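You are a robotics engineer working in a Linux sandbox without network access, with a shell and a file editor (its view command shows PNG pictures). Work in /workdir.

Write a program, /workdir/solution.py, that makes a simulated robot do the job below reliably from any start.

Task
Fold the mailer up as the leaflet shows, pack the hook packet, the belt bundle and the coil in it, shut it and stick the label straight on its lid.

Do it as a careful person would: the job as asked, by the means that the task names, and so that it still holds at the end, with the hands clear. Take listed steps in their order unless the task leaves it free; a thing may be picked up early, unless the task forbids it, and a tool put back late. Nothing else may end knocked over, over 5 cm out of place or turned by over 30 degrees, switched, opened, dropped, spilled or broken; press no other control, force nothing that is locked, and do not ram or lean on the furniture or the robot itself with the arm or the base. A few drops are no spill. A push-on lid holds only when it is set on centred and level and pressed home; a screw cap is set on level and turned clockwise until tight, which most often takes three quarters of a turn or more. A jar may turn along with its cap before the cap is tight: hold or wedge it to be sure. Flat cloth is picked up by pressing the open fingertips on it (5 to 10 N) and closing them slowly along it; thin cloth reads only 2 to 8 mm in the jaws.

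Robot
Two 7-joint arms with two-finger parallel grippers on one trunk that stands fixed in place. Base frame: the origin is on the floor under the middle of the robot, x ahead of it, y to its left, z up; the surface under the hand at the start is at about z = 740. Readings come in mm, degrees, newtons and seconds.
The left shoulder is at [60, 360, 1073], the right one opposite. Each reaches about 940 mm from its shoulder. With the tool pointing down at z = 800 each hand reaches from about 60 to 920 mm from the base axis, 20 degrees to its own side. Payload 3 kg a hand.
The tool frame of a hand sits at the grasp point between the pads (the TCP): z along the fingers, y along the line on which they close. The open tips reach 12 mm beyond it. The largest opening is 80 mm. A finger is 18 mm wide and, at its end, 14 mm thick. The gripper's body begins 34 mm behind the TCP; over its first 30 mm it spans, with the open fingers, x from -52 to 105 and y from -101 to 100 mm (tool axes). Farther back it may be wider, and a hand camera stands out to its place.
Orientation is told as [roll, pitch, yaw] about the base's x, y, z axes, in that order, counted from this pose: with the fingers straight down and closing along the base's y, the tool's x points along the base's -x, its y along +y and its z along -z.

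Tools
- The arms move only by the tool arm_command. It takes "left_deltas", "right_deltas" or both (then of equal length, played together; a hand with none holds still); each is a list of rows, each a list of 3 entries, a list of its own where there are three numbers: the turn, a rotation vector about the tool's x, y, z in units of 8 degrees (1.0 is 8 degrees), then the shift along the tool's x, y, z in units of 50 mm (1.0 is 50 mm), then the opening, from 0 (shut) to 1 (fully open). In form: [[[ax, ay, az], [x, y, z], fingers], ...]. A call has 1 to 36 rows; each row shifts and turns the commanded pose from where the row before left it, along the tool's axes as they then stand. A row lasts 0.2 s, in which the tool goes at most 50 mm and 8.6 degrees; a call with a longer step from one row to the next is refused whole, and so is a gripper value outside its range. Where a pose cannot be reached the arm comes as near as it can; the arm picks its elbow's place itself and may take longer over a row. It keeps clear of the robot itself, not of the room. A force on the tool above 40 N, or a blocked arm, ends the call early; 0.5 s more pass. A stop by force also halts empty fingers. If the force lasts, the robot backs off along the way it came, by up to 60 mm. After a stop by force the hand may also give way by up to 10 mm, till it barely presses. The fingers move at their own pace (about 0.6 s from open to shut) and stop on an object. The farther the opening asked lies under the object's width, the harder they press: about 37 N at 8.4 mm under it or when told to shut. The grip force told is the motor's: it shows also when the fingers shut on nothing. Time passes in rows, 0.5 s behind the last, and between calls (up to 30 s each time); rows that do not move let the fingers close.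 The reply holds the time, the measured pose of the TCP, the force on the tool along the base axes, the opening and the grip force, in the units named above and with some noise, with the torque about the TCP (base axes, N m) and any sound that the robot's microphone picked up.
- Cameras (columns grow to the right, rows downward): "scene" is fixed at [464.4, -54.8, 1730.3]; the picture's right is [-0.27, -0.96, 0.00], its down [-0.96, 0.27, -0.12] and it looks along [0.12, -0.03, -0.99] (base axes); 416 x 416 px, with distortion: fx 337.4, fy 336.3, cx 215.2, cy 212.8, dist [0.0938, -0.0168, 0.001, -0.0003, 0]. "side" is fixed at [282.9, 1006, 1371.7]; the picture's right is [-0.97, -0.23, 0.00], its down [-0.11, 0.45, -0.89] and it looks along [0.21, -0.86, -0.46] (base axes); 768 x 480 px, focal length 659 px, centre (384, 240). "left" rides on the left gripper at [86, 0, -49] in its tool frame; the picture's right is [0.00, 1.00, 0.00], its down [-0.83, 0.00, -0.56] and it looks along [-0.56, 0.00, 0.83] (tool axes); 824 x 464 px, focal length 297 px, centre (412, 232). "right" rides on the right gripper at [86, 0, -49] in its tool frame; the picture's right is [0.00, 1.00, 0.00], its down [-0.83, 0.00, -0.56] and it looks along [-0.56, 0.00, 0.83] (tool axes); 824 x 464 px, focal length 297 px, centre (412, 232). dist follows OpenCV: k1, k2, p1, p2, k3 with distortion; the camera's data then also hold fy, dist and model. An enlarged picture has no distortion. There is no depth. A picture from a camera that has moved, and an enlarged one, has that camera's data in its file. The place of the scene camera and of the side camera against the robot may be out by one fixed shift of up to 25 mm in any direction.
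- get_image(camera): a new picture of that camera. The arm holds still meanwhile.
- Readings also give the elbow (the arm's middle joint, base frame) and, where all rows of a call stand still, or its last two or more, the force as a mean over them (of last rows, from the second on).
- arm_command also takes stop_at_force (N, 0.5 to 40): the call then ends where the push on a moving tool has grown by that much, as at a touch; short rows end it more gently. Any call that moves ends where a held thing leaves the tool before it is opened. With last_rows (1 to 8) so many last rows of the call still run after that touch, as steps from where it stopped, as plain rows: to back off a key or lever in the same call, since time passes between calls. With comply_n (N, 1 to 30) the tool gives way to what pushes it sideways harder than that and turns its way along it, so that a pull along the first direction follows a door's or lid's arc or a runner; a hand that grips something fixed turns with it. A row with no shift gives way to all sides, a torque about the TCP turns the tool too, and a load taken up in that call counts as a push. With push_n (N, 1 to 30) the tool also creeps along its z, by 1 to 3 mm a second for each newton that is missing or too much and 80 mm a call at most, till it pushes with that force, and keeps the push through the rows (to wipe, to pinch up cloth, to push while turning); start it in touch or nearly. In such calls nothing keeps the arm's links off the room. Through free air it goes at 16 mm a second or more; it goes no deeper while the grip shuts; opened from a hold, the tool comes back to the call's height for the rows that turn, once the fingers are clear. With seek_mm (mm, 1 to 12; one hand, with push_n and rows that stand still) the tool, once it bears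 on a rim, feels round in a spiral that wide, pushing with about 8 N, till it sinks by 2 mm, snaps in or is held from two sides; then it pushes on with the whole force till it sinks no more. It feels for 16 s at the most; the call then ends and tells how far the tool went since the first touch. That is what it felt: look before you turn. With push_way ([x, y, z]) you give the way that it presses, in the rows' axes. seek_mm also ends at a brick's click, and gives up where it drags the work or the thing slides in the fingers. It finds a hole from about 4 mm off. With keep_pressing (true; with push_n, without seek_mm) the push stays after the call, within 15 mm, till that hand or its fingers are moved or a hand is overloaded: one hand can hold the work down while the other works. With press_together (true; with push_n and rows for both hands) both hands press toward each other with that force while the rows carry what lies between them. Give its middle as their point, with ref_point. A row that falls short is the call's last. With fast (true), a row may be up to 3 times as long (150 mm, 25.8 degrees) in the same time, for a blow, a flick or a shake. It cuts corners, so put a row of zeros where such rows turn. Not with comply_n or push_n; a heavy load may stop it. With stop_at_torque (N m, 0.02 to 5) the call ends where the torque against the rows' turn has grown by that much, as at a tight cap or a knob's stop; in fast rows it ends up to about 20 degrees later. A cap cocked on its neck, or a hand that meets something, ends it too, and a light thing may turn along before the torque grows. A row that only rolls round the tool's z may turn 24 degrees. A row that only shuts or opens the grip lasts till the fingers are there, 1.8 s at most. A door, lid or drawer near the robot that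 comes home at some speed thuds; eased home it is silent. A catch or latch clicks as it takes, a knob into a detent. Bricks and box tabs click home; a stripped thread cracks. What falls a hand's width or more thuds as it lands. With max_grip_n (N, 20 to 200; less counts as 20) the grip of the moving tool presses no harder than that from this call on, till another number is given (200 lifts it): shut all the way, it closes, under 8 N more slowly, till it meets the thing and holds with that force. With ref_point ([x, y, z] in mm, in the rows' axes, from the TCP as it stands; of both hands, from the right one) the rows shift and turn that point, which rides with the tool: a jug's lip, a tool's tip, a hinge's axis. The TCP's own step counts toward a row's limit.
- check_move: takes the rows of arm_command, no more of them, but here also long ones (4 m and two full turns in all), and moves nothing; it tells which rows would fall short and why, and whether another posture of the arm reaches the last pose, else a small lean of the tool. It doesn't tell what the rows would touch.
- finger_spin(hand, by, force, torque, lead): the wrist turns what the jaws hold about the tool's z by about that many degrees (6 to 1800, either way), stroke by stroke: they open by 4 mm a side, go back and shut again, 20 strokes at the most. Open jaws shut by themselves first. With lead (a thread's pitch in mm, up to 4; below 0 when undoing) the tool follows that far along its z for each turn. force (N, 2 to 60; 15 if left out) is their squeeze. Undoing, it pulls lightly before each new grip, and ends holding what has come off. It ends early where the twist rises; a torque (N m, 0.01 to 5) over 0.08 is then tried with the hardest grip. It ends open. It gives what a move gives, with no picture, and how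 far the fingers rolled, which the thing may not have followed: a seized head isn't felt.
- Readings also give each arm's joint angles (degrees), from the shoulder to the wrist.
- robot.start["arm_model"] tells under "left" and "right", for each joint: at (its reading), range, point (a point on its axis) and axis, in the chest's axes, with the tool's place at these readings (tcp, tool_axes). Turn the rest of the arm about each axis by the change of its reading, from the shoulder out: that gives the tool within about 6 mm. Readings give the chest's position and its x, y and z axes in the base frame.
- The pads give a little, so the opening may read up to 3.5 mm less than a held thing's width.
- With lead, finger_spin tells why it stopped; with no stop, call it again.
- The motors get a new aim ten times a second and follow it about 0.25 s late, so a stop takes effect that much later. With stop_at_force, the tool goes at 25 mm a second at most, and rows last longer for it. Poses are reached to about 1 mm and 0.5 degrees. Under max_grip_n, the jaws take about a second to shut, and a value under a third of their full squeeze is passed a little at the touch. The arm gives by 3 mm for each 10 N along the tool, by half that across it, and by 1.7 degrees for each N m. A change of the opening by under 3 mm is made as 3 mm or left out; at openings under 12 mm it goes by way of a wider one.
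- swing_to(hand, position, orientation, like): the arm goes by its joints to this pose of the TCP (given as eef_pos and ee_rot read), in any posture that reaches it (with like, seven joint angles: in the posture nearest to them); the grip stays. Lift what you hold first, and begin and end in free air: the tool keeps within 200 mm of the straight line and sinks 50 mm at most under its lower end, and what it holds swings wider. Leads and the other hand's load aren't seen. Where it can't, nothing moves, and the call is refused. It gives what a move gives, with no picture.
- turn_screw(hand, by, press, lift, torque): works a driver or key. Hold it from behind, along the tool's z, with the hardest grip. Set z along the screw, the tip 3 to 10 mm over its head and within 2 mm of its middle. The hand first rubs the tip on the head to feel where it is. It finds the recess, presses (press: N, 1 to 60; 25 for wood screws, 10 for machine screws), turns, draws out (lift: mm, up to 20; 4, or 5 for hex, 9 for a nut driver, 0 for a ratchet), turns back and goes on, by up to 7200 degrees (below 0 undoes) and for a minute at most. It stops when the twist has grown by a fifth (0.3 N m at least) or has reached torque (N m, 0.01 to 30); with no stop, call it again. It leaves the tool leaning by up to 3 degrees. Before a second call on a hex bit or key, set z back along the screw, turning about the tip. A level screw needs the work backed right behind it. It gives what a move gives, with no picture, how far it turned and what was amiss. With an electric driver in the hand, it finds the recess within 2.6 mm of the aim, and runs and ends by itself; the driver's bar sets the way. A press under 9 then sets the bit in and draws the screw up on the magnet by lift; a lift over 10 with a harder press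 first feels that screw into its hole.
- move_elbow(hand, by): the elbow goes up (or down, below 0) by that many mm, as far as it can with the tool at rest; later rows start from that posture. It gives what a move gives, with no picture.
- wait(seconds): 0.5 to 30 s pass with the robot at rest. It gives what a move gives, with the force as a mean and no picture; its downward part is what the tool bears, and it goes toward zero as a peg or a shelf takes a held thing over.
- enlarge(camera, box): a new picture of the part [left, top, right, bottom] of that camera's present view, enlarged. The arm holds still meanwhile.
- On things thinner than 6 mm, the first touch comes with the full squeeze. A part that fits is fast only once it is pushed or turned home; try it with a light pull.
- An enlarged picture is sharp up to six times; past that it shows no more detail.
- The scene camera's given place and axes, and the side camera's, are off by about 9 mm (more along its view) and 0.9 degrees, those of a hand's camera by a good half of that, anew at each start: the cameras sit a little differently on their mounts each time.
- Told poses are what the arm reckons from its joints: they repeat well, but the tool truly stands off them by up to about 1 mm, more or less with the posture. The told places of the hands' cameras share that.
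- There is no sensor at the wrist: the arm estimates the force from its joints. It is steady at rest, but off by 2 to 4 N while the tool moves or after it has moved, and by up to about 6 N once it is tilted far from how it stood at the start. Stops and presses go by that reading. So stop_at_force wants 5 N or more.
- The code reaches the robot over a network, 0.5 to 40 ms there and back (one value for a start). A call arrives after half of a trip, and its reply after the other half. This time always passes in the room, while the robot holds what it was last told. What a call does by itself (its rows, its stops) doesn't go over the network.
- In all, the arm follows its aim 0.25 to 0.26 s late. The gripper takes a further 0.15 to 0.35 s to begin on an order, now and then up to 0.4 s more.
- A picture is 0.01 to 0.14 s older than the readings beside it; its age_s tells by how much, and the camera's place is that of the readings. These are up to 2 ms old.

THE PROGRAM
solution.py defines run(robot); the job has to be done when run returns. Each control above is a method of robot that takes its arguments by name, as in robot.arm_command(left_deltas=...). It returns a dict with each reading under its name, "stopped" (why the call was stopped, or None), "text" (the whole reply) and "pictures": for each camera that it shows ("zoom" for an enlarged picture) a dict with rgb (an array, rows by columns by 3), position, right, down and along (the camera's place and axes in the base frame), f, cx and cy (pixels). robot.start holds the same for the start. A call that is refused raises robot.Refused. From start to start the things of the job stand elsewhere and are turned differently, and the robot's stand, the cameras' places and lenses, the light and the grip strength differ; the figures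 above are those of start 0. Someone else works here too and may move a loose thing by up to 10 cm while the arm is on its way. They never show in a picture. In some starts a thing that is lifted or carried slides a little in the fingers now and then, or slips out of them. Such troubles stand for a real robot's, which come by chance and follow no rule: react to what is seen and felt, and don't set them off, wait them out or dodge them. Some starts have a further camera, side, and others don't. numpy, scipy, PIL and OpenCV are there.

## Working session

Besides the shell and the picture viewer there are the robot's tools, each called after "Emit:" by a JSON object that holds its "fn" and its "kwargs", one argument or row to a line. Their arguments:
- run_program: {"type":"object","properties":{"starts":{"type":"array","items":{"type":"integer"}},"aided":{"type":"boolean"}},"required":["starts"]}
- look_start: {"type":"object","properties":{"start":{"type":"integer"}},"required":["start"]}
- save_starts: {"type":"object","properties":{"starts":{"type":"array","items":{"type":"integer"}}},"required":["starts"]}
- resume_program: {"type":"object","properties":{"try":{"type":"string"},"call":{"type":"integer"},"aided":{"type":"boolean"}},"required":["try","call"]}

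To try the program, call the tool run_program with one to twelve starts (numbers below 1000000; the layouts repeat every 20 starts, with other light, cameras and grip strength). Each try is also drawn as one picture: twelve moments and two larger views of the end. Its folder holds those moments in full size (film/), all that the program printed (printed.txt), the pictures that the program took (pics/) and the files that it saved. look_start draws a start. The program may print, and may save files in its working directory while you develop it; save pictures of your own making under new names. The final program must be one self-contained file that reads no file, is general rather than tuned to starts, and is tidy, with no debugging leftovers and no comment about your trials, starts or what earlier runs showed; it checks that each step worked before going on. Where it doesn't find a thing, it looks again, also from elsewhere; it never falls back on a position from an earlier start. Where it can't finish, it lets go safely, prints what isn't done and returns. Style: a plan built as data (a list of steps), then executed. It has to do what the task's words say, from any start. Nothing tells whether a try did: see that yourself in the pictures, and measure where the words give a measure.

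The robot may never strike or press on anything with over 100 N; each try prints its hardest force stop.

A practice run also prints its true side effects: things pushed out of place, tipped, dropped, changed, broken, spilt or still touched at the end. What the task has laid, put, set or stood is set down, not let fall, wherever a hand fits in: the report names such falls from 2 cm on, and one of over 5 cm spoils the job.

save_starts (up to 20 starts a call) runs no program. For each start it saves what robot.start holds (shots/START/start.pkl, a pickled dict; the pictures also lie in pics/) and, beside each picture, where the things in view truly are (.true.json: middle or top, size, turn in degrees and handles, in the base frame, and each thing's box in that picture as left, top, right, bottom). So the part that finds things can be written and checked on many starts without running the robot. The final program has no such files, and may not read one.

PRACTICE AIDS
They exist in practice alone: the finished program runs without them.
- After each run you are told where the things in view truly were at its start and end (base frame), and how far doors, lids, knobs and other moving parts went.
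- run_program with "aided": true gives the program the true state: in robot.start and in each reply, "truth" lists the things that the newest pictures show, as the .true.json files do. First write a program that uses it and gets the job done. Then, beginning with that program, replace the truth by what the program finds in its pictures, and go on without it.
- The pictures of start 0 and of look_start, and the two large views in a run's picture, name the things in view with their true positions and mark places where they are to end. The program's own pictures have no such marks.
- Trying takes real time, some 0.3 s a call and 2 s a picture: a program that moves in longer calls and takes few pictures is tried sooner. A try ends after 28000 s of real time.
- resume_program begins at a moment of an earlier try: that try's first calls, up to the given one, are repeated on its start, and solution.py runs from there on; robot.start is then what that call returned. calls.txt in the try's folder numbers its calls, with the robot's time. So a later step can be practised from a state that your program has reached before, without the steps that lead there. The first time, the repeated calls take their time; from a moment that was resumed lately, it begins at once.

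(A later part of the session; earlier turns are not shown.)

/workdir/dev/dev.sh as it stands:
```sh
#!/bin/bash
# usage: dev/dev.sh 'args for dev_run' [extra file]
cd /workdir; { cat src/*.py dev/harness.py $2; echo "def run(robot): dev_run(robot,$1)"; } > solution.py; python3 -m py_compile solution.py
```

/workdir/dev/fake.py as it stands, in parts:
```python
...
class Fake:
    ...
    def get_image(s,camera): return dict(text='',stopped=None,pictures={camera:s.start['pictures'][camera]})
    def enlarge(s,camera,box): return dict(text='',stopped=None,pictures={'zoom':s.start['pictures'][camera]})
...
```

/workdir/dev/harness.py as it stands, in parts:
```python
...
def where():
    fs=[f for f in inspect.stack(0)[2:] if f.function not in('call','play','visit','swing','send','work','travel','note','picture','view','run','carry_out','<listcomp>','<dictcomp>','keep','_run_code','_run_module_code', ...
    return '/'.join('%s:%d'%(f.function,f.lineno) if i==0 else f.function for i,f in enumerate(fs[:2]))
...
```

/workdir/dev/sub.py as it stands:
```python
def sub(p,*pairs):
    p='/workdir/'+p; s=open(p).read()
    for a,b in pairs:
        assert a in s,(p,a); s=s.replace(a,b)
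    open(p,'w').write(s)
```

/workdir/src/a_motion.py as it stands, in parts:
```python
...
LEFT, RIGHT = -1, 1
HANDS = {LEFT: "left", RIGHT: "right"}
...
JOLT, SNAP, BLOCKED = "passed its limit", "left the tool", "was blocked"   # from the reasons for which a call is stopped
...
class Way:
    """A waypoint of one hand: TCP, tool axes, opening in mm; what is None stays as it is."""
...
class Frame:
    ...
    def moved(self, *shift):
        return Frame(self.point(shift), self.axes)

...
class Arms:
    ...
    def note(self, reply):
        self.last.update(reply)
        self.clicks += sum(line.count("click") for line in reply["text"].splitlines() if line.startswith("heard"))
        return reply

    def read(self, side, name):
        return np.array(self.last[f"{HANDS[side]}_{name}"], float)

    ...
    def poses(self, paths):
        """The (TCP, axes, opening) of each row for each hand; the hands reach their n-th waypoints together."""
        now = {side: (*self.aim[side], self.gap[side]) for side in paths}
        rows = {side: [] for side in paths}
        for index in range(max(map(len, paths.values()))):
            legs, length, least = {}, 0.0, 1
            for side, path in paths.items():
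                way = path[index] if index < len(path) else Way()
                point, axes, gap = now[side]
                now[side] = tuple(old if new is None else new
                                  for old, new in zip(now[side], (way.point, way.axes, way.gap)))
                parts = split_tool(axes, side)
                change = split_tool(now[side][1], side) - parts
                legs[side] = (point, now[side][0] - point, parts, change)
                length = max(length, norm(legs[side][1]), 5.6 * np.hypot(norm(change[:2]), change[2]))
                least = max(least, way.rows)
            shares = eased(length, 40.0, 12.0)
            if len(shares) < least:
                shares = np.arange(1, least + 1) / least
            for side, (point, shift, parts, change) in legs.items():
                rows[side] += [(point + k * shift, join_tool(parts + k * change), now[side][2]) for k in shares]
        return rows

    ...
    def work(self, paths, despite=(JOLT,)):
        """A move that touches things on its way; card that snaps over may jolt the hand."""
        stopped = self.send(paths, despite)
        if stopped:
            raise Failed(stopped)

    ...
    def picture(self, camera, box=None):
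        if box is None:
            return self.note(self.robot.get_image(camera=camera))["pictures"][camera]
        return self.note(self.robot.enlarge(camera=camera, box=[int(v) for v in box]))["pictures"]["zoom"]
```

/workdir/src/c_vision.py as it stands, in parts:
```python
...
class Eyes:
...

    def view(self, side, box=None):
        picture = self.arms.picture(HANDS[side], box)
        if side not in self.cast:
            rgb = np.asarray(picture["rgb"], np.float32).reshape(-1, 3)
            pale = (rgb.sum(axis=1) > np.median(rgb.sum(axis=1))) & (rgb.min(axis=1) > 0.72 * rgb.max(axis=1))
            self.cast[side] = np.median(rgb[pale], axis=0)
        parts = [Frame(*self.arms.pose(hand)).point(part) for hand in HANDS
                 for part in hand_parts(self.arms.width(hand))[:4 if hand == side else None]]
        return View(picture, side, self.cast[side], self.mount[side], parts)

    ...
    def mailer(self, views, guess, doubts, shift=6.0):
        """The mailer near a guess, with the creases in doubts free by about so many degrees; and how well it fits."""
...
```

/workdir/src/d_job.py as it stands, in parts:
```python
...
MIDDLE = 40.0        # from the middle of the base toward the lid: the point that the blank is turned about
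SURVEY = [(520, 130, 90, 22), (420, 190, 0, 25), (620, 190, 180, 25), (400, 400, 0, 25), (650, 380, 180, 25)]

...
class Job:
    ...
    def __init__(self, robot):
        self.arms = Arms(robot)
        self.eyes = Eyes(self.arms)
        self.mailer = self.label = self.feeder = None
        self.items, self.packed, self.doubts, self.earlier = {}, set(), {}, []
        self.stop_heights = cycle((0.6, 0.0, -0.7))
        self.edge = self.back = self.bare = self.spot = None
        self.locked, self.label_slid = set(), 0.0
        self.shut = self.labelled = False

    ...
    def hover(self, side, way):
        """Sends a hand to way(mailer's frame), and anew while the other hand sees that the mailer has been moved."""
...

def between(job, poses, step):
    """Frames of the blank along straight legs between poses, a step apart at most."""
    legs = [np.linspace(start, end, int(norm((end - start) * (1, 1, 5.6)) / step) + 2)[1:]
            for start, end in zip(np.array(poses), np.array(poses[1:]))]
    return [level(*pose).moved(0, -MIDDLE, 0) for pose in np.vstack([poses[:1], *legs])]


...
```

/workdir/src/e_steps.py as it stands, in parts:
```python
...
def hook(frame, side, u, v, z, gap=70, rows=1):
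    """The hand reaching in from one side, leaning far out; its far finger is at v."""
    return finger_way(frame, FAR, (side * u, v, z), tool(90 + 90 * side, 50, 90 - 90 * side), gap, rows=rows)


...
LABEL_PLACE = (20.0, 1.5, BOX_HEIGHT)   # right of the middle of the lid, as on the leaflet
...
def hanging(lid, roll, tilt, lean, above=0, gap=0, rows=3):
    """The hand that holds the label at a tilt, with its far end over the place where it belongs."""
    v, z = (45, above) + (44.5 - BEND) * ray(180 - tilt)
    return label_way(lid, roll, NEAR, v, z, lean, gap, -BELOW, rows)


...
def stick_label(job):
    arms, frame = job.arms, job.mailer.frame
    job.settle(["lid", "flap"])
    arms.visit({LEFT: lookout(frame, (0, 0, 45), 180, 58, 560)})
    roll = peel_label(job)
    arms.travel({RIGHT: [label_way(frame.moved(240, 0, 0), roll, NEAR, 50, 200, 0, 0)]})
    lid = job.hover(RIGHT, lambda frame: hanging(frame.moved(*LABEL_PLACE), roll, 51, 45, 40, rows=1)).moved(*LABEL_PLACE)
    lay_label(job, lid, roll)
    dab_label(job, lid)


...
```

```bash
cd /workdir; sed -n 30,96p src/a_motion.py; cat src/b_model.py; sed -n 290,340p src/c_vision.py; cat src/*.py | awk 'length>120{print NR": "length": "$0}'; python3 -m pyflakes --version
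```

```text
class Failed(Exception):
    """A step did not come off."""


# ---------------------------------------------------------------- geometry

def turn(vector):
    """The rotation matrix of a rotation vector in degrees."""
    return Rotation.from_rotvec(np.asarray(vector, float), degrees=True).as_matrix()


def turn_of(matrix):
    return Rotation.from_matrix(matrix).as_rotvec(degrees=True)


def about_x(angle):
    return turn([angle, 0, 0])


def about_y(angle):
    return turn([0, angle, 0])


def about_z(angle):
    return turn([0, 0, angle])


def ray(angle):
    return np.array([np.cos(np.radians(angle)), np.sin(np.radians(angle))])


def heading(vector):
    return np.degrees(np.arctan2(vector[1], vector[0]))


def wrap(angle, period=360.0):
    return (angle + period / 2) % period - period / 2


def norm(vector):
    return np.linalg.norm(vector, axis=-1)


def tool(camera, lean=0.0, toward=0.0):
    """Tool axes: fingers down, the camera standing out at one heading, the hand's top leaning toward another."""
    return turn([*(lean * ray(toward + 90)), 0]) @ about_z(camera + 180) @ TOOL_DOWN


def split_tool(axes, side):
    """Tool axes as [lean about x, lean about y, camera heading], the heading within that wrist's range."""
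    normal = np.cross(UP, -axes[:, 2])
    lean = normal / max(norm(normal), 1e-9) * np.degrees(np.arctan2(norm(normal), -axes[2, 2]))
    camera = heading((turn(lean).T @ axes)[:, 0])
    return np.array([*lean[:2], CAMERA_MIDDLE[side] + wrap(camera - CAMERA_MIDDLE[side])])


def join_tool(parts):
    return turn([*parts[:2], 0]) @ tool(parts[2])


@dataclass
class Way:
    """A waypoint of one hand: TCP, tool axes, opening in mm; what is None stays as it is."""
    point: np.ndarray = None
    axes: np.ndarray = None
    gap: float = None


# ---------------------------------------------------------------- the mailer

CARD = 3.0
BOX_HEIGHT = 72.0


def both_halves(points):
    """The outline that is made of these points and their mirror images across the middle line."""
    return points + [(-u, v) for u, v in points[::-1]]


def panels():
    """Each panel of the flat blank as (parent, heading away from its crease, the crease's distance, outline).

    The mailer's frame has its origin under the middle of the base, u to the right and v toward the lid."""
    corner = [(67 + 20 * np.cos(a), 271 + 20 * np.sin(a)) for a in np.radians([0, 22, 45, 68, 90])]
    notch = [(11 * np.cos(a), -122 + 11 * np.sin(a)) for a in np.radians([0, 35, 70])]
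    ear = [(100, 58), (149.5, 58), (149.5, 105), (125, 119), (100, 121)]
    table = {
        "base": (None, 0, 0, both_halves([(103, -54), (103, 54)])),
        "front": ("base", -90, 54, both_halves([(100, -54), (100, -122)] + notch)),
        "back": ("base", 90, 54, both_halves([(100, 54), (100, 123)])),
        "lid": ("back", 90, 123, both_halves([(92, 123), (92, 228)])),
        "flap": ("lid", 90, 228, both_halves([(87, 228)] + corner)),
    }
    for side in HANDS:
        for name, parent, reach, outline in [
            ("wing", "lid", 92, [(92, 125.5), (113, 132), (135, 150), (151, 170.5), (151, 200.5), (92, 221.5)]),
            ("front ear", "front", 100, [(u, -v) for u, v in ear]),
            ("back ear", "back", 100, ear),
            ("outer", "base", 103, [(103, -55.5), (172, -55.5), (172, 55.5), (103, 55.5)]),
            ("top", ("outer", side), 172, [(172, -51), (179, -51), (179, 51), (172, 51)]),
            ("inner", ("top", side), 179, [(179, -51), (246.5, -48.5), (246.5, 48.5), (179, 51)]),
        ]:
            table[name, side] = (parent, 90 - 90 * side, reach, [(side * u, v) for u, v in outline])
    return table


PANELS = panels()


def folded(panel, folds):
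    """Rotation and shift that take a panel's points from the flat blank to where these folds put them."""
    parent, outward, reach, _ = PANELS[panel]
    if parent is None:
        return np.eye(3), np.zeros(3)
    rotation, shift = folded(parent, folds)
    crease = np.array([*(reach * ray(outward)), CARD / 2])
    own = turn([*(folds.get(panel, 0.0) * ray(outward - 90)), 0])
    return rotation @ own, rotation @ (crease - own @ crease) + shift


def panel_point(panel, flat, folds):
    """Where a point (u, v, height over the middle of the card) of a panel lies in the mailer's frame."""
    rotation, shift = folded(panel, folds)
    return (np.asarray(flat, float) + [0, 0, CARD / 2]) @ rotation.T + shift


def edgewise(inward, camera):
    """Tool axes that lie in a panel's plane, with the fingers and the camera at these headings."""
    x, z = np.array([*ray(camera), 0]), np.array([*ray(inward), 0])
    return np.column_stack([x, np.cross(z, x), z])


@dataclass(frozen=True)
class Pinch:
    """A hold on a panel: the fingertips' place and the headings of fingers and camera, all as in the flat blank."""
    panel: object
    spot: tuple
    inward: float
    camera: float

    def way(self, frame, folds, gap=0, rows=1):
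        axes = folded(self.panel, folds)[0] @ edgewise(self.inward, self.camera)
        return frame.way(panel_point(self.panel, [*self.spot, 0], folds), axes, gap, rows=rows)


@dataclass
class Mailer:
    """Where the mailer lies and how far each crease is folded, in degrees."""
    frame: Frame
    folds: dict = field(default_factory=dict)

    def angle(self, crease):
        return self.folds.get(crease, 0.0)

    def slab(self, panel):
        """The frame in which a panel has the coordinates that it had in the flat blank."""
        rotation, shift = folded(panel, self.folds)
        return Frame(self.frame.point(shift), self.frame.axes @ rotation)

    def slabs(self):
        return [self.slab(panel) for panel in PANELS]


def along_outline(outline, step):
    """Points spread along a closed outline, and its direction at each."""
    points, directions = [], []
    for start, end in zip(outline, np.roll(outline, -1, axis=0)):
        count = max(1, round(norm(end - start) / step))
        points += [start + (end - start) * (index + 0.5) / count for index in range(count)]
        directions += [(end - start) / norm(end - start)] * count
    return np.array(points), np.array(directions)


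class Body:
    """Convex slabs of one thickness, with points along the rims of both faces of each."""

    def __init__(self, outlines, thickness, step, dark_edges=False):
        self.thickness, self.dark_edges = thickness, dark_edges
        self.corners, rims, tangents, owners = [], [], [], []
        for index, outline in enumerate(outlines):
            outline = np.array(outline, float)
            points, directions = along_outline(outline, step)
            self.corners.append(np.array([(u, v, z) for z in (0, thickness) for u, v in outline]))
            for z in {0, thickness}:
                rims.append(np.insert(points, 2, z, axis=1))
                tangents.append(np.insert(directions, 2, 0, axis=1))
                owners += [index] * len(points)
        self.rim, self.tangent, self.owner = np.vstack(rims), np.vstack(tangents), np.array(owners)

    def rim_points(self, slabs, ahead=0.0):
        axes, origins = np.array([slab.axes for slab in slabs]), np.array([slab.origin for slab in slabs])
        return np.einsum("nij,nj->ni", axes[self.owner], self.rim + ahead * self.tangent) + origins[self.owner]


def rectangle(half_u, half_v):
    return both_halves([(half_u, -half_v), (half_u, half_v)])


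def circle(radius):
    return [radius * ray(angle) for angle in range(0, 360, 12)]


@dataclass(frozen=True)
class Item:
    """A thing to pack: its colour as shares of red, green and blue, and its size."""
    name: str
    colour: tuple
    length: float
    width: float

    @property
    def round(self):
        return self.length == self.width

    @property
    def grip(self):
        """The height of the fingertips over the item's foot."""
        return 4.0 if self.round else 7.0

    @property
    def body(self):
        outline = circle(self.width / 2) if self.round else rectangle(self.length / 2, self.width / 2)
        return Body([outline], ITEM_HEIGHT, 3.0)


ITEM_HEIGHT = 16.0
ITEMS = [Item("belt bundle", (0.19, 0.50, 0.31), 54.0, 54.0),
         Item("coil", (0.59, 0.30, 0.11), 52.0, 52.0),
         Item("hook packet", (0.18, 0.31, 0.51), 70.0, 40.0)]
CARD_COLOUR = (0.41, 0.333, 0.257)
BLANK = Body([outline for *_, outline in PANELS.values()], CARD, 6.0, dark_edges=True)
LABEL = Body([rectangle(30, 45)], 0.0, 3.0)
LABEL_HEIGHT = 75.0  # of the label on its feeder
FEEDER = np.array(both_halves([(30, -45), (60, -21), (60, 97)]), float)   # with the label, in the label's frame
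        return found

    def label(self, views, front):
        """The frame of the label on its feeder, the second axis pointing away from its free end."""
        light = merged([view.from_above(view.level, BENCH + LABEL_HEIGHT) for view in views])
        in_reach = (GRID[..., 0] > front) & (norm(GRID - SHOULDERS[RIGHT][:2]) < 790)
        evidence = np.where(in_reach, np.clip((light - 0.6) / 0.25, -1, 1), 0).astype(np.float32)
        parts = [([rectangle(30, 45)], 1), ([rectangle(52, 11) + np.array([0, 59])], -1),
                 *[([rectangle(10, 25) + np.array([side * 43, 13])], -1) for side in HANDS]]
        *start, agreement = best_match(evidence, parts, range(-180, 180, 6))
        values, share = fit_edges(views, [view.level - 0.3 for view in views], LABEL,
                                  lambda trial: [level(*trial, LABEL_HEIGHT)], start, [8, 8, 6], (10, 6, 4, 2.5))
        return level(*values, LABEL_HEIGHT) if agreement > 0.4 and share > 0.45 else None

    def label_on(self, views, lid):
        """The label's u, v and turn against a frame on the lid; None if it is not there."""
        def place(values):
            return [Frame(lid.point((*values[:2], 0)), lid.axes @ about_z(values[2]))]

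        values, share = fit_edges(views, [1 - view.tint(CARD_COLOUR) for view in views], LABEL, place,
                                  np.zeros(3), [8, 8, 6], (12, 8, 4, 2.5))
        return values if share > 0.5 else None

    def bare(self, views):
        """The map of where nothing lies on the bench."""
        return np.any([view.from_above(view.shows_bench(), BENCH) > 0.5 for view in views], axis=0)

    def front_edge(self, views):
        """The x of the bench's edge toward the robot."""
        bench = merged([view.from_above(view.shows_bench() | view.shows(CARD_COLOUR), BENCH) for view in views])
        profile = np.nan_to_num(merged(bench.T[abs(GRID[0, :, 1]) < 250]))
        gain = np.cumsum(profile - 0.5)
        return GRID[np.argmin(gain[:len(gain) // 2]), 0, 0] + CELL / 2

    def back_limit(self, views, blank, items):
        """The x at which the leaflet's foot begins, told by the brown of its drawings."""
        brown = np.uint8(np.any([view.from_above(view.shows(CARD_COLOUR), BENCH) > 0.5 for view in views], axis=0))
        for corners, slab in zip(BLANK.corners, blank.slabs()):
            cells = (slab.point(corners)[:, :2] - GRID[0, 0]) / CELL
            hull = cv2.convexHull(np.round(cells[:, ::-1]).astype(np.int32))
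            cv2.polylines(cv2.fillConvexPoly(brown, hull, 0), [hull], True, 0, 7)
        for frame in items:
            brown[norm(GRID - frame.origin[:2]) < 80] = 0
        drawn = cv2.morphologyEx(brown, cv2.MORPH_OPEN, np.ones((5, 5), np.uint8)) > 0
        return np.min(GRID[drawn & (GRID[..., 0] > 660) & (abs(GRID[..., 1]) < 400), 0], initial=GRID[-1, 0, 0]) - 30
28: 121: JOLT, SNAP, BLOCKED = "passed its limit", "left the tool", "was blocked"   # from the reasons for which a call is stopped
257: 121:         return SNAP in stopped and any(f"{name} hand" in stopped and self.gap[side] > 20 for side, name in HANDS.items())
546: 123:             rgb = cv2.undistort(rgb, lens, np.array(picture["dist"]), None, np.where(np.diag([0, 1, 0]), self.focal, lens))
784: 122:                 if misfit < 24 and np.nansum(ground[ring]) > 0.5 * max(np.isfinite(ground[ring]).sum(), 0.3 * ring.sum()):
1136: 123:     """How far the body of a hand that stands on the bench, its camera along the frame's first axis, is from the mailer."""
1433: 121:     arms.work({side: [hook(frame, side, u, v, 20, gap, 3) for u, v, gap in ((133, 56, 70), (127, 38, 50), (116, 24, 30))]
1503: 123:     """Squeezes a rolled side until its tabs stand over their slots, then presses it down with the palm; did they click?"""
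1757: 122:     lid = job.hover(RIGHT, lambda frame: hanging(frame.moved(*LABEL_PLACE), roll, 51, 45, 40, rows=1)).moved(*LABEL_PLACE)
python3.13: No module named pyflakes
```

```bash
cd /workdir; python3 - <<'E'
exec(open('/workdir/dev/sub.py').read())
sub('src/a_motion.py',
('''   # from the reasons for which a call is stopped''','''   # words in the reasons for a stop'''),
('''        return SNAP in stopped and any(f"{name} hand" in stopped and self.gap[side] > 20 for side, name in HANDS.items())
''','''        return SNAP in stopped and any(f"{HANDS[side]} hand" in stopped and self.gap[side] > 20 for side in HANDS)
'''))
sub('src/c_vision.py',
('''            rgb = cv2.undistort(rgb, lens, np.array(picture["dist"]), None, np.where(np.diag([0, 1, 0]), self.focal, lens))
''','''            square = np.where(np.diag([0, 1, 0]), self.focal, lens)
            rgb = cv2.undistort(rgb, lens, np.array(picture["dist"]), None, square)
'''),
('''                if misfit < 24 and np.nansum(ground[ring]) > 0.5 * max(np.isfinite(ground[ring]).sum(), 0.3 * ring.sum()):
''','''                alone = np.nansum(ground[ring]) > 0.5 * max(np.isfinite(ground[ring]).sum(), 0.3 * ring.sum())
                if misfit < 24 and alone:
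'''))
sub('src/d_job.py',
('''"""How far the body of a hand that stands on the bench, its camera along the frame's first axis, is from the mailer."""''',
 '''"""How far the mailer is from the body of a hand that stands on the bench, its camera along the first axis."""'''),
('''        self.stop_heights = cycle((0.6, 0.0, -0.7))
''','''        self.stop_heights = cycle(STOP_HEIGHTS)
'''),
('''SURVEY = [''','''STOP_HEIGHTS = (0.6, 0.0, -0.7)   # tried in turn for a fingertip that has to back the edge of the flat card
SURVEY = ['''))
sub('src/e_steps.py',
('''    arms.work({side: [hook(frame, side, u, v, 20, gap, 3) for u, v, gap in ((133, 56, 70), (127, 38, 50), (116, 24, 30))]
               + [Way(rows=5)]})
''','''    stroke = ((133, 56, 70), (127, 38, 50), (116, 24, 30))
    arms.work({side: [hook(frame, side, u, v, 20, gap, 3) for u, v, gap in stroke] + [Way(rows=5)]})
'''),
('''"""Squeezes a rolled side until its tabs stand over their slots, then presses it down with the palm; did they click?"""''',
 '''"""Squeezes a rolled side until its tabs stand over their slots and presses it down; tells if both clicked."""'''),
('''    lid = job.hover(RIGHT, lambda frame: hanging(frame.moved(*LABEL_PLACE), roll, 51, 45, 40, rows=1)).moved(*LABEL_PLACE)
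''','''    frame = job.hover(RIGHT, lambda frame: hanging(frame.moved(*LABEL_PLACE), roll, 51, 45, 40, rows=1))
    lid = frame.moved(*LABEL_PLACE)
'''))
E
cat src/*.py | awk 'length>120{print NR": "length": "$0}'
cat src/*.py > /tmp/all.py; python3 - <<'E'
import ast,re,collections
s=open('/tmp/all.py').read(); t=ast.parse(s)
names=[]
for n in ast.walk(t):
    if isinstance(n,(ast.FunctionDef,ast.ClassDef)): names.append(n.name)
    if isinstance(n,(ast.Import,ast.ImportFrom)): names+=[a.asname or a.name for a in n.names]
for n in t.body:
    if isinstance(n,ast.Assign): names+=[x.id for x in ast.walk(n.targets[0]) if isinstance(x,ast.Name)]
print([n for n in set(names) if len(re.findall(r'\b%s\b'%n,s))<2])
# unused locals
for f in ast.walk(t):
    if isinstance(f,ast.FunctionDef):
        st={x.id for x in ast.walk(f) if isinstance(x,ast.Name) and isinstance(x.ctx,ast.Store)}|{a.arg for a in f.args.args}
        ld={x.id for x in ast.walk(f) if isinstance(x,ast.Name) and isinstance(x.ctx,ast.Load)}
        if st-ld-{'_','self'}: print(f.name,st-ld-{'_','self'})
E
grep -n "picture(\|\.view(" /tmp/all.py | cut -c1-140
dev/dev.sh ''; timeout 500 python3 dev/fake.py 7 2>&1 | tail -5
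```

```text
['run']
between {'job'}
poses {'gap'}
340:    def picture(self, camera, box=None):
725:        picture = self.arms.picture(HANDS[side], box)
912:        return [self.eyes.view(side) for side in ways]
947:            self.find_mailer([self.eyes.view(-side)])
1086:    seen, _ = eyes.mailer([eyes.view(side) for side in HANDS], job.mailer, {})
1196:        before, seen = job.items[item], job.eyes.item([job.eyes.view(LEFT)], item)
1272:    found = job.eyes.contents(job.eyes.view(LEFT), frame)
1649:    if job.eyes.mailer([job.eyes.view(LEFT)], tucked, {"flap": 15.0})[0].angle("flap") < 86:
1717:    left_behind = eyes.label([eyes.view(RIGHT)], job.edge)
ok to step 19
7 robot time 799 spot (np.int64(460), -10)
```

```bash
cd /workdir; python3 - <<'E'
exec(open('/workdir/dev/sub.py').read())
sub('src/a_motion.py',
('''    def picture(self, camera, box=None):
        if box is None:
            return self.note(self.robot.get_image(camera=camera))["pictures"][camera]
        return self.note(self.robot.enlarge(camera=camera, box=[int(v) for v in box]))["pictures"]["zoom"]
''','''    def picture(self, camera):
        return self.note(self.robot.get_image(camera=camera))["pictures"][camera]
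'''),
('point, axes, gap = now[side]','point, axes, _ = now[side]'))
sub('src/c_vision.py',('def view(self, side, box=None):','def view(self, side):'),('picture(HANDS[side], box)','picture(HANDS[side])'))
import re
s=open('src/d_job.py').read(); s=s.replace('between(job, ','between('); open('src/d_job.py','w').write(s)
E
grep -n "between(" src/*.py dev/fake.py | cut -c1-150; dev/dev.sh ''; timeout 500 python3 dev/fake.py 13 2>&1 | tail -3; dev/dev.sh 'truth_folds=False'
```

```text
src/d_job.py:201:def between(poses, step):
src/d_job.py:215:        frames = [between(leg, 60) for leg in legs]
src/d_job.py:237:    frames = between([pose_of(start)] + [end for *_, end in legs], 11.5)
src/d_job.py:259:    frames = [frame for _, *leg in plan_slide(job) for frame in between(leg, 50)]
ok to step 19
13 robot time 787 spot (np.int64(460), -10)
```

Emit:
{"fn": "run_program", "kwargs": {
  "starts": [100,102,104,105,107,111,112,113,114,116,117,119],
  "aided": true
}}

```text
start 100: the program ran to its end; ended at 928 s after 371 calls; force stops 2, the hardest at 40 N; side effects: none; picture: runs/092_start100/film.png
truly, at the start (base frame, mm): mailer middle [458.0, -29.0, 741.0], turned -102.0 degrees; hook packet middle [670.0, 162.0, 748.0], turned -180.0 degrees; mailer inside top [462.0, -30.0, 743.0], turned -102.0 degrees; belt bundle middle [433.0, 276.0, 748.0], turned 98.0 degrees; coil middle [629.0, 254.0, 748.0], turned -105.0 degrees; label middle [618.0, -351.0, 815.0], turned -90.0 degrees; label feeder middle [656.0, -352.0, 777.0], turned -90.0 degrees; mailer right lid wing middle [605.0, -180.0, 741.0], turned to 0.0 degrees (shut 90.0, open 0.0); mailer right back ear middle [518.0, -168.0, 741.0], turned to 0.0 degrees (shut 90.0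, open 0.0); mailer tuck flap middle [711.0, -82.0, 741.0], turned to -0.0 degrees (shut 90.0, open 0.0); mailer lid middle [630.0, -65.0, 741.0], turned to -0.0 degrees (shut 90.0, open 0.0); mailer right inner wall middle [414.0, -238.0, 741.0], turned to 0.0 degrees (shut 90.0, open 0.0); mailer right wall top middle [422.0, -202.0, 741.0], turned to 0.0 degrees (shut 90.0, open 0.0); mailer left inner wall middle [501.0, 179.0, 741.0], turned to 0.0 degrees (shut 90.0, open 0.0); mailer right outer wall middle [430.0, -164.0, 741.0], turned to -0.0 degrees (shut 90.0, open 0.0); mailer back wall middle [545.0, -47.0, 741.0], turned to -0.0 degrees (shut 90.0, open 0.0)
truly, at the end (base frame, mm): mailer middle [455.0, -13.0, 741.0], turned -92.0 degrees; hook packet middle [457.0, -16.0, 751.0], turned 178.0 degrees; mailer inside top [459.0, -14.0, 743.0], turned -92.0 degrees; belt bundle middle [455.0, -68.0, 751.0], turned 143.0 degrees; coil middle [459.0, 39.0, 751.0], turned -62.0 degrees; label middle [455.0, -32.0, 810.0], turned -92.0 degrees; mailer lid middle [456.0, -13.0, 808.0], turned to 91.5 degrees (shut 90.0, open 0.0); mailer right wall top middle [451.0, -114.0, 811.0], turned to 84.0 degrees (shut 90.0, open 0.0); mailer left wall top middle [459.0, 87.0, 811.0], turned to 86.6 degrees (shut 90.0, open 0.0); mailer right lid wing middle [454.0, -104.0, 783.0], turned to 93.4 degrees (shut 90.0, open 0.0); mailer back wall middle [509.0, -16.0, 776.0], turned to 91.0 degrees (shut 90.0, open 0.0); mailer front wall middle [401.0, -11.0, 776.0], turned to 89.3 degrees (shut 90.0, open 0.0); mailer tuck flap middle [404.0, -12.0, 775.0], turned to 88.1 degrees (shut 90.0, open 0.0); mailer right inner wall middle [452.0, -110.0, 777.0], turned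 to 95.4 degrees (shut 90.0, open 0.0); mailer right outer wall middle [451.0, -117.0, 776.0], turned to 89.6 degrees (shut 90.0, open 0.0); mailer right front ear middle [421.0, -112.0, 775.0], turned to 89.5 degrees (shut 90.0, open 0.0)
truly, parts that move: mailer right lid wing turns from 90 (shut) to 0 (open) degrees: 0 at the start, -0.2 to 158.9 on the way, 93.4 at the end; mailer right back ear turns from 90 (shut) to 0 (open) degrees: 0 at the start, -64.1 to 149.4 on the way, 89.5 at the end; mailer tuck flap turns from 90 (shut) to 0 (open) degrees: -0 at the start, -0.4 to 129.7 on the way, 88.1 at the end; mailer lid turns from 90 (shut) to 0 (open) degrees: -0 at the start, -42 to 91.5 on the way, 91.5 at the end; mailer right inner wall turns from 90 (shut) to 0 (open) degrees: 0 at the start, 0 to 107 on the way, 95.4 at the end; mailer right wall top turns from 90 (shut) to 0 (open) degrees: 0 at the start, -0.7 to 99.3 on the way, 84 at the end; mailer left inner wall turns from 90 (shut) to 0 (open) degrees: 0 at the start, 0 to 110 on the way, 92.8 at the end; mailer right outer wall turns from 90 (shut) to 0 (open) degrees: -0 at the start, -3.9 to 90.4 on the way, 89.6 at the end
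ok to step 19

start 102: the program ran to its end; ended at 944 s after 374 calls; force stops 0; side effects: none; picture: runs/092_start102/film.png
truly, at the start (base frame, mm): mailer middle [483.0, 18.0, 741.0], turned -113.0 degrees; hook packet middle [561.0, 451.0, 748.0], turned 102.0 degrees; mailer inside top [487.0, 16.0, 743.0], turned -113.0 degrees; belt bundle middle [370.0, 338.0, 748.0], turned -117.0 degrees; coil middle [482.0, 321.0, 748.0], turned 93.0 degrees; label middle [527.0, -330.0, 815.0], turned -123.0 degrees; mailer right lid wing middle [598.0, -159.0, 741.0], turned to 0.0 degrees (shut 90.0, open 0.0); mailer lid middle [644.0, -51.0, 741.0], turned to -0.0 degrees (shut 90.0, open 0.0); mailer tuck flap middle [721.0, -84.0, 741.0], turned to -0.0 degrees (shut 90.0, open 0.0); mailer right back ear middle [514.0, -130.0, 741.0], turned to 0.0 degrees (shut 90.0, open 0.0); mailer back wall middle [565.0, -17.0, 741.0], turned to -0.0 degrees (shut 90.0, open 0.0); mailer left lid wing middle [690.0, 57.0, 741.0], turned to 0.0 degrees (shut 90.0, open 0.0); leaflet middle [854.0, 63.0, 873.0], turned -70.0 degrees; label feeder middle [559.0, -351.0, 777.0], turned -123.0 degrees; mailer right outer wall middle [429.0, -109.0, 741.0], turned to -0.0 degrees (shut 90.0, open 0.0); mailer right wall top middle [414.0, -144.0, 741.0], turned to 0.0 degrees (shut 90.0, open 0.0)
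truly, at the end (base frame, mm): mailer middle [446.0, -11.0, 741.0], turned -94.0 degrees; hook packet middle [448.0, -12.0, 751.0], turned 176.0 degrees; mailer inside top [450.0, -12.0, 743.0], turned -94.0 degrees; belt bundle middle [443.0, -64.0, 751.0], turned -76.0 degrees; coil middle [451.0, 43.0, 751.0], turned 135.0 degrees; label middle [448.0, -30.0, 810.0], turned -94.0 degrees; mailer lid middle [447.0, -11.0, 808.0], turned to 91.5 degrees (shut 90.0, open 0.0); mailer right wall top middle [439.0, -111.0, 811.0], turned to 82.6 degrees (shut 90.0, open 0.0); mailer left wall top middle [453.0, 89.0, 811.0], turned to 85.3 degrees (shut 90.0, open 0.0); mailer back wall middle [500.0, -15.0, 776.0], turned to 91.0 degrees (shut 90.0, open 0.0); mailer right lid wing middle [442.0, -102.0, 783.0], turned to 92.2 degrees (shut 90.0, open 0.0); mailer front wall middle [392.0, -8.0, 776.0], turned to 89.3 degrees (shut 90.0, open 0.0); mailer tuck flap middle [395.0, -8.0, 775.0], turned to 88.1 degrees (shut 90.0, open 0.0); mailer right inner wall middle [440.0, -108.0, 777.0], turned to 96.8 degrees (shut 90.0, open 0.0); mailer right outer wall middle [439.0, -115.0, 776.0], turned to 89.6 degrees (shut 90.0, open 0.0); mailer right front ear middle [409.0, -109.0, 775.0], turned to 89.5 degrees (shut 90.0, open 0.0)
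truly, parts that move: mailer right lid wing turns from 90 (shut) to 0 (open) degrees: 0 at the start, -1.1 to 156.9 on the way, 92.2 at the end; mailer lid turns from 90 (shut) to 0 (open) degrees: -0 at the start, -43.7 to 91.5 on the way, 91.5 at the end; mailer tuck flap turns from 90 (shut) to 0 (open) degrees: -0 at the start, -0 to 129.1 on the way, 88.1 at the end; mailer right back ear turns from 90 (shut) to 0 (open) degrees: 0 at the start, -66.9 to 150.3 on the way, 89.5 at the end; mailer back wall turns from 90 (shut) to 0 (open) degrees: -0 at the start, -0.3 to 92.7 on the way, 91 at the end; mailer left lid wing turns from 90 (shut) to 0 (open) degrees: 0 at the start, -1.9 to 161.3 on the way, 89.2 at the end; mailer right outer wall turns from 90 (shut) to 0 (open) degrees: -0 at the start, -5.2 to 90.4 on the way, 89.6 at the end; mailer right wall top turns from 90 (shut) to 0 (open) degrees: 0 at the start, -0.7 to 99.2 on the way, 82.6 at the end
ok to step 19

start 104: the program ran to its end; ended at 914 s after 363 calls; force stops 0; side effects: none; picture: runs/092_start104/film.png
truly, at the start (base frame, mm): mailer middle [508.0, -65.0, 741.0], turned -108.0 degrees; hook packet middle [455.0, 245.0, 748.0], turned -6.0 degrees; mailer inside top [512.0, -67.0, 743.0], turned -108.0 degrees; belt bundle middle [403.0, 168.0, 748.0], turned -133.0 degrees; coil middle [605.0, 316.0, 748.0], turned 142.0 degrees; label middle [683.0, -401.0, 815.0], turned -91.0 degrees; mailer right back ear middle [551.0, -210.0, 741.0], turned to 0.0 degrees (shut 90.0, open 0.0); mailer right outer wall middle [464.0, -196.0, 741.0], turned to -0.0 degrees (shut 90.0, open 0.0); mailer right lid wing middle [637.0, -232.0, 741.0], turned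 to 0.0 degrees (shut 90.0, open 0.0); mailer back wall middle [592.0, -93.0, 741.0], turned to -0.0 degrees (shut 90.0, open 0.0); mailer right wall top middle [452.0, -232.0, 741.0], turned to 0.0 degrees (shut 90.0, open 0.0); mailer right inner wall middle [440.0, -267.0, 741.0], turned to 0.0 degrees (shut 90.0, open 0.0); mailer lid middle [674.0, -121.0, 741.0], turned to -0.0 degrees (shut 90.0, open 0.0); mailer right front ear middle [386.0, -155.0, 741.0], turned to -0.0 degrees (shut 90.0, open 0.0); mailer front wall middle [424.0, -37.0, 741.0], turned to 0.0 degrees (shut 90.0, open 0.0); mailer tuck flap middle [753.0, -147.0, 741.0], turned to -0.0 degrees (shut 90.0, open 0.0)
truly, at the end (base frame, mm): mailer middle [460.0, -15.0, 741.0], turned -93.0 degrees; hook packet middle [462.0, -18.0, 751.0], turned -3.0 degrees; mailer inside top [464.0, -16.0, 743.0], turned -93.0 degrees; belt bundle middle [460.0, -71.0, 751.0], turned -89.0 degrees; coil middle [464.0, 37.0, 751.0], turned -175.0 degrees; label middle [460.0, -36.0, 810.0], turned -93.0 degrees; mailer lid middle [460.0, -15.0, 808.0], turned to 91.5 degrees (shut 90.0, open 0.0); mailer right wall top middle [455.0, -116.0, 811.0], turned to 83.2 degrees (shut 90.0, open 0.0); mailer left wall top middle [465.0, 85.0, 811.0], turned to 86.1 degrees (shut 90.0, open 0.0); mailer right lid wing middle [458.0, -106.0, 783.0], turned to 93.1 degrees (shut 90.0, open 0.0); mailer back wall middle [513.0, -18.0, 776.0], turned to 91.0 degrees (shut 90.0, open 0.0); mailer front wall middle [406.0, -13.0, 776.0], turned to 89.3 degrees (shut 90.0, open 0.0); mailer tuck flap middle [409.0, -13.0, 775.0], turned to 88.1 degrees (shut 90.0, open 0.0); mailer right inner wall middle [456.0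, -112.0, 777.0], turned to 96.1 degrees (shut 90.0, open 0.0); mailer right outer wall middle [455.0, -119.0, 776.0], turned to 89.6 degrees (shut 90.0, open 0.0); mailer right front ear middle [425.0, -114.0, 775.0], turned to 89.5 degrees (shut 90.0, open 0.0)
truly, parts that move: mailer right back ear turns from 90 (shut) to 0 (open) degrees: 0 at the start, -62.3 to 149.5 on the way, 89.5 at the end; mailer right outer wall turns from 90 (shut) to 0 (open) degrees: -0 at the start, -5.5 to 90.3 on the way, 89.6 at the end; mailer right lid wing turns from 90 (shut) to 0 (open) degrees: 0 at the start, -1.3 to 162.3 on the way, 93.1 at the end; mailer back wall turns from 90 (shut) to 0 (open) degrees: -0 at the start, -0.4 to 91.1 on the way, 91 at the end; mailer right wall top turns from 90 (shut) to 0 (open) degrees: 0 at the start, -0.7 to 99.2 on the way, 83.2 at the end; mailer right inner wall turns from 90 (shut) to 0 (open) degrees: 0 at the start, 0 to 109 on the way, 96.1 at the end; mailer lid turns from 90 (shut) to 0 (open) degrees: -0 at the start, -41.4 to 91.5 on the way, 91.5 at the end; mailer right front ear turns from 90 (shut) to 0 (open) degrees: -0 at the start, -0.2 to 158.7 on the way, 89.5 at the end
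ok to step 19

start 105: the program ran to its end; ended at 937 s after 371 calls; force stops 2, the hardest at 40 N; side effects: none; picture: runs/092_start105/film.png
truly, at the start (base frame, mm): mailer middle [474.0, -111.0, 741.0], turned -86.0 degrees; hook packet middle [418.0, 236.0, 748.0], turned -163.0 degrees; mailer inside top [478.0, -110.0, 743.0], turned -86.0 degrees; belt bundle middle [636.0, 129.0, 748.0], turned 68.0 degrees; coil middle [380.0, 138.0, 748.0], turned -50.0 degrees; label middle [549.0, -457.0, 815.0], turned -66.0 degrees; mailer right outer wall middle [484.0, -248.0, 741.0], turned to -0.0 degrees (shut 90.0, open 0.0); mailer right back ear middle [570.0, -228.0, 741.0], turned to 0.0 degrees (shut 90.0, open 0.0); mailer right wall top middle [487.0, -286.0, 741.0], turned to 0.0 degrees (shut 90.0, open 0.0); mailer right front ear middle [396.0, -241.0, 741.0], turned to -0.0 degrees (shut 90.0, open 0.0); mailer right inner wall middle [490.0, -323.0, 741.0], turned to 0.0 degrees (shut 90.0, open 0.0); mailer back wall middle [563.0, -104.0, 741.0], turned to -0.0 degrees (shut 90.0, open 0.0); mailer left inner wall middle [459.0, 102.0, 741.0], turned to 0.0 degrees (shut 90.0, open 0.0); mailer front wall middle [386.0, -117.0, 741.0], turned to 0.0 degrees (shut 90.0, open 0.0); mailer left wall top middle [461.0, 65.0, 741.0], turned to 0.0 degrees (shut 90.0, open 0.0); mailer right lid wing middle [657.0, -215.0, 741.0], turned to 0.0 degrees (shut 90.0, open 0.0)
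truly, at the end (base frame, mm): mailer middle [455.0, -13.0, 741.0], turned -93.0 degrees; hook packet middle [457.0, -15.0, 751.0], turned 178.0 degrees; mailer inside top [459.0, -13.0, 743.0], turned -93.0 degrees; belt bundle middle [455.0, -71.0, 751.0], turned 112.0 degrees; coil middle [459.0, 38.0, 751.0], turned -7.0 degrees; label middle [457.0, -33.0, 810.0], turned -93.0 degrees; mailer lid middle [456.0, -13.0, 808.0], turned to 91.5 degrees (shut 90.0, open 0.0); mailer right wall top middle [451.0, -113.0, 811.0], turned to 82.4 degrees (shut 90.0, open 0.0); mailer left wall top middle [460.0, 87.0, 811.0], turned to 84.1 degrees (shut 90.0, open 0.0); mailer right lid wing middle [453.0, -103.0, 783.0], turned to 93.8 degrees (shut 90.0, open 0.0); mailer back wall middle [509.0, -15.0, 776.0], turned to 91.0 degrees (shut 90.0, open 0.0); mailer front wall middle [401.0, -10.0, 776.0], turned to 89.3 degrees (shut 90.0, open 0.0); mailer tuck flap middle [404.0, -10.0, 775.0], turned to 88.1 degrees (shut 90.0, open 0.0); mailer right inner wall middle [451.0, -109.0, 777.0], turned to 97.0 degrees (shut 90.0, open 0.0); mailer right outer wall middle [450.0, -116.0, 776.0], turned to 89.6 degrees (shut 90.0, open 0.0); mailer right front ear middle [420.0, -111.0, 775.0], turned to 89.5 degrees (shut 90.0, open 0.0)
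truly, parts that move: mailer right outer wall turns from 90 (shut) to 0 (open) degrees: -0 at the start, -2.9 to 90.4 on the way, 89.6 at the end; mailer right back ear turns from 90 (shut) to 0 (open) degrees: 0 at the start, -64 to 150.5 on the way, 89.5 at the end; mailer right wall top turns from 90 (shut) to 0 (open) degrees: 0 at the start, -0.6 to 99.3 on the way, 82.4 at the end; mailer right front ear turns from 90 (shut) to 0 (open) degrees: -0 at the start, -0.2 to 160.9 on the way, 89.5 at the end; mailer right inner wall turns from 90 (shut) to 0 (open) degrees: 0 at the start, 0 to 107.7 on the way, 97 at the end; mailer back wall turns from 90 (shut) to 0 (open) degrees: -0 at the start, -1.2 to 92.6 on the way, 91 at the end; mailer left inner wall turns from 90 (shut) to 0 (open) degrees: 0 at the start, -0.1 to 108.5 on the way, 95.3 at the end; mailer front wall turns from 90 (shut) to 0 (open) degrees: 0 at the start, 0 to 125.9 on the way, 89.3 at the end
ok to step 19

start 107: the program ran to its end; ended at 1007 s after 392 calls; force stops 0; side effects: none; picture: runs/092_start107/film.png
truly, at the start (base frame, mm): mailer middle [653.0, -45.0, 741.0], turned 113.0 degrees; hook packet middle [442.0, 185.0, 748.0], turned -47.0 degrees; mailer inside top [650.0, -47.0, 743.0], turned 113.0 degrees; belt bundle middle [582.0, 383.0, 748.0], turned 8.0 degrees; coil middle [428.0, 304.0, 748.0], turned -32.0 degrees; label middle [710.0, -361.0, 815.0], turned -85.0 degrees; mailer left back ear middle [621.0, -193.0, 741.0], turned to 0.0 degrees (shut 90.0, open 0.0); mailer left lid wing middle [537.0, -222.0, 741.0], turned to 0.0 degrees (shut 90.0, open 0.0); label feeder middle [748.0, -357.0, 777.0], turned -85.0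 degrees; mailer left wall top middle [721.0, -208.0, 741.0], turned to 0.0 degrees (shut 90.0, open 0.0); mailer left inner wall middle [736.0, -242.0, 741.0], turned to 0.0 degrees (shut 90.0, open 0.0); mailer left outer wall middle [707.0, -173.0, 741.0], turned to -0.0 degrees (shut 90.0, open 0.0); mailer back wall middle [572.0, -80.0, 741.0], turned to -0.0 degrees (shut 90.0, open 0.0); mailer lid middle [492.0, -113.0, 741.0], turned to -0.0 degrees (shut 90.0, open 0.0); mailer right inner wall middle [571.0, 151.0, 741.0], turned to 0.0 degrees (shut 90.0, open 0.0); mailer left front ear middle [782.0, -126.0, 741.0], turned to -0.0 degrees (shut 90.0, open 0.0)
truly, at the end (base frame, mm): mailer middle [459.0, -13.0, 741.0], turned -92.0 degrees; hook packet middle [460.0, -17.0, 751.0], turned 0.0 degrees; mailer inside top [463.0, -13.0, 743.0], turned -92.0 degrees; belt bundle middle [458.0, -71.0, 751.0], turned 53.0 degrees; coil middle [461.0, 37.0, 751.0], turned 11.0 degrees; label middle [458.0, -34.0, 810.0], turned -92.0 degrees; mailer lid middle [459.0, -13.0, 808.0], turned to 91.5 degrees (shut 90.0, open 0.0); mailer right wall top middle [455.0, -113.0, 811.0], turned to 87.8 degrees (shut 90.0, open 0.0); mailer left wall top middle [463.0, 87.0, 811.0], turned to 88.9 degrees (shut 90.0, open 0.0); mailer right lid wing middle [457.0, -103.0, 783.0], turned to 94.1 degrees (shut 90.0, open 0.0); mailer back wall middle [512.0, -15.0, 776.0], turned to 91.0 degrees (shut 90.0, open 0.0); mailer front wall middle [405.0, -11.0, 776.0], turned to 89.3 degrees (shut 90.0, open 0.0); mailer tuck flap middle [408.0, -11.0, 775.0], turned to 88.2 degrees (shut 90.0, open 0.0); mailer right inner wall middle [455.0, -109.0, 777.0], turned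 to 91.6 degrees (shut 90.0, open 0.0); mailer right outer wall middle [455.0, -116.0, 776.0], turned to 89.6 degrees (shut 90.0, open 0.0); mailer right front ear middle [425.0, -112.0, 775.0], turned to 89.5 degrees (shut 90.0, open 0.0)
truly, parts that move: mailer left back ear turns from 90 (shut) to 0 (open) degrees: 0 at the start, -64.3 to 151.6 on the way, 89.5 at the end; mailer left lid wing turns from 90 (shut) to 0 (open) degrees: 0 at the start, -1.4 to 160.8 on the way, 94.5 at the end; mailer left wall top turns from 90 (shut) to 0 (open) degrees: 0 at the start, 0 to 99 on the way, 88.9 at the end; mailer left inner wall turns from 90 (shut) to 0 (open) degrees: 0 at the start, 0 to 103.1 on the way, 90.5 at the end; mailer left outer wall turns from 90 (shut) to 0 (open) degrees: -0 at the start, -0.5 to 90.4 on the way, 89.6 at the end; mailer back wall turns from 90 (shut) to 0 (open) degrees: -0 at the start, -0.4 to 92.6 on the way, 91 at the end; mailer lid turns from 90 (shut) to 0 (open) degrees: -0 at the start, -40.9 to 91.5 on the way, 91.5 at the end; mailer right inner wall turns from 90 (shut) to 0 (open) degrees: 0 at the start, 0 to 109.8 on the way, 91.6 at the end
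ok to step 19

start 111: the program ran to its end; ended at 347 s after 161 calls; force stops 3, the hardest at 40 N; side effects: none; picture: runs/092_start111/film.png
truly, at the start (base frame, mm): mailer middle [454.0, 48.0, 741.0], turned -94.0 degrees; hook packet middle [637.0, 293.0, 748.0], turned -105.0 degrees; mailer inside top [458.0, 48.0, 743.0], turned -94.0 degrees; belt bundle middle [368.0, 273.0, 748.0], turned -110.0 degrees; coil middle [513.0, 370.0, 748.0], turned -172.0 degrees; label middle [586.0, -205.0, 815.0], turned -79.0 degrees; label feeder middle [623.0, -198.0, 777.0], turned -79.0 degrees; mailer right back ear middle [533.0, -81.0, 741.0], turned to 0.0 degrees (shut 90.0, open 0.0); mailer right lid wing middle [621.0, -81.0, 741.0], turned to 0.0 degrees (shut 90.0, open 0.0); mailer right outer wall middle [445.0, -90.0, 741.0], turned to -0.0 degrees (shut 90.0, open 0.0); mailer right wall top middle [442.0, -127.0, 741.0], turned to 0.0 degrees (shut 90.0, open 0.0); mailer back wall middle [543.0, 42.0, 741.0], turned to -0.0 degrees (shut 90.0, open 0.0); mailer lid middle [629.0, 36.0, 741.0], turned to -0.0 degrees (shut 90.0, open 0.0); mailer right inner wall middle [440.0, -164.0, 741.0], turned to 0.0 degrees (shut 90.0, open 0.0); mailer left inner wall middle [469.0, 261.0, 741.0], turned to 0.0 degrees (shut 90.0, open 0.0); mailer tuck flap middle [713.0, 30.0, 741.0], turned to -0.0 degrees (shut 90.0, open 0.0)
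truly, at the end (base frame, mm): mailer middle [380.0, 189.0, 742.0], turned -88.0 degrees; hook packet middle [640.0, 510.0, 748.0], turned -105.0 degrees; mailer inside top [384.0, 189.0, 743.0], turned -88.0 degrees; belt bundle middle [370.0, 509.0, 748.0], turned -109.0 degrees; coil middle [511.0, 509.0, 748.0], turned -172.0 degrees; label middle [586.0, -205.0, 815.0], turned -79.0 degrees; mailer right inner wall middle [387.0, -24.0, 742.0], turned to -0.0 degrees (shut 90.0, open 0.0); mailer left inner wall middle [373.0, 402.0, 742.0], turned to 0.0 degrees (shut 90.0, open 0.0); mailer right wall top middle [385.0, 13.0, 742.0], turned to 0.0 degrees (shut 90.0, open 0.0); mailer left wall top middle [374.0, 364.0, 742.0], turned to 0.1 degrees (shut 90.0, open 0.0); mailer right outer wall middle [384.0, 51.0, 742.0], turned to 0.0 degrees (shut 90.0, open 0.0); mailer left outer wall middle [375.0, 327.0, 742.0], turned to 0.0 degrees (shut 90.0, open 0.0); mailer left back ear middle [463.0, 315.0, 742.0], turned to 0.1 degrees (shut 90.0, open 0.0); mailer right back ear middle [471.0, 68.0, 742.0], turned to 0.2 degrees (shut 90.0, open 0.0); mailer right front ear middle [300.0, 62.0, 755.0], turned to -0.0 degrees (shut 90.0, open 0.0); mailer left front ear middle [292.0, 310.0, 755.0], turned to 0.0 degrees (shut 90.0, open 0.0)
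truly, parts that move: mailer right back ear turns from 90 (shut) to 0 (open) degrees: 0 at the start, 0 to 0.2 on the way, 0.2 at the end; mailer right lid wing turns from 90 (shut) to 0 (open) degrees: 0 at the start, 0 to 1 on the way, 1 at the end; mailer right outer wall turns from 90 (shut) to 0 (open) degrees: -0 at the start, -1.1 to 0.4 on the way, 0 at the end; mailer right wall top turns from 90 (shut) to 0 (open) degrees: 0 at the start, -0.4 to 0 on the way, 0 at the end; mailer back wall turns from 90 (shut) to 0 (open) degrees: -0 at the start, -0.2 to 7.1 on the way, -0 at the end; mailer lid turns from 90 (shut) to 0 (open) degrees: -0 at the start, -0 to 4.8 on the way, -0 at the end; mailer right inner wall turns from 90 (shut) to 0 (open) degrees: 0 at the start, -0.3 to 0 on the way, -0 at the end; mailer left inner wall turns from 90 (shut) to 0 (open) degrees: 0 at the start, 0 to 0.1 on the way, 0 at the end
Trouble at 'fold the front wall up': stopped in row 10 (right hand): the held thing left the tool; the commanded pose is now the measured one
Trouble at 'fold the front wall up': stopped in row 24 (right hand): the held thing left the tool; the commanded pose is now the measured one
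Trouble at 'fold the front wall up': the finger slips over the blank's far edge
GAVE UP at fold the front wall up : the check does not hold

start 112: the program ran to its end; ended at 937 s after 374 calls; force stops 1, the hardest at 40 N; side effects: none; picture: runs/092_start112/film.png
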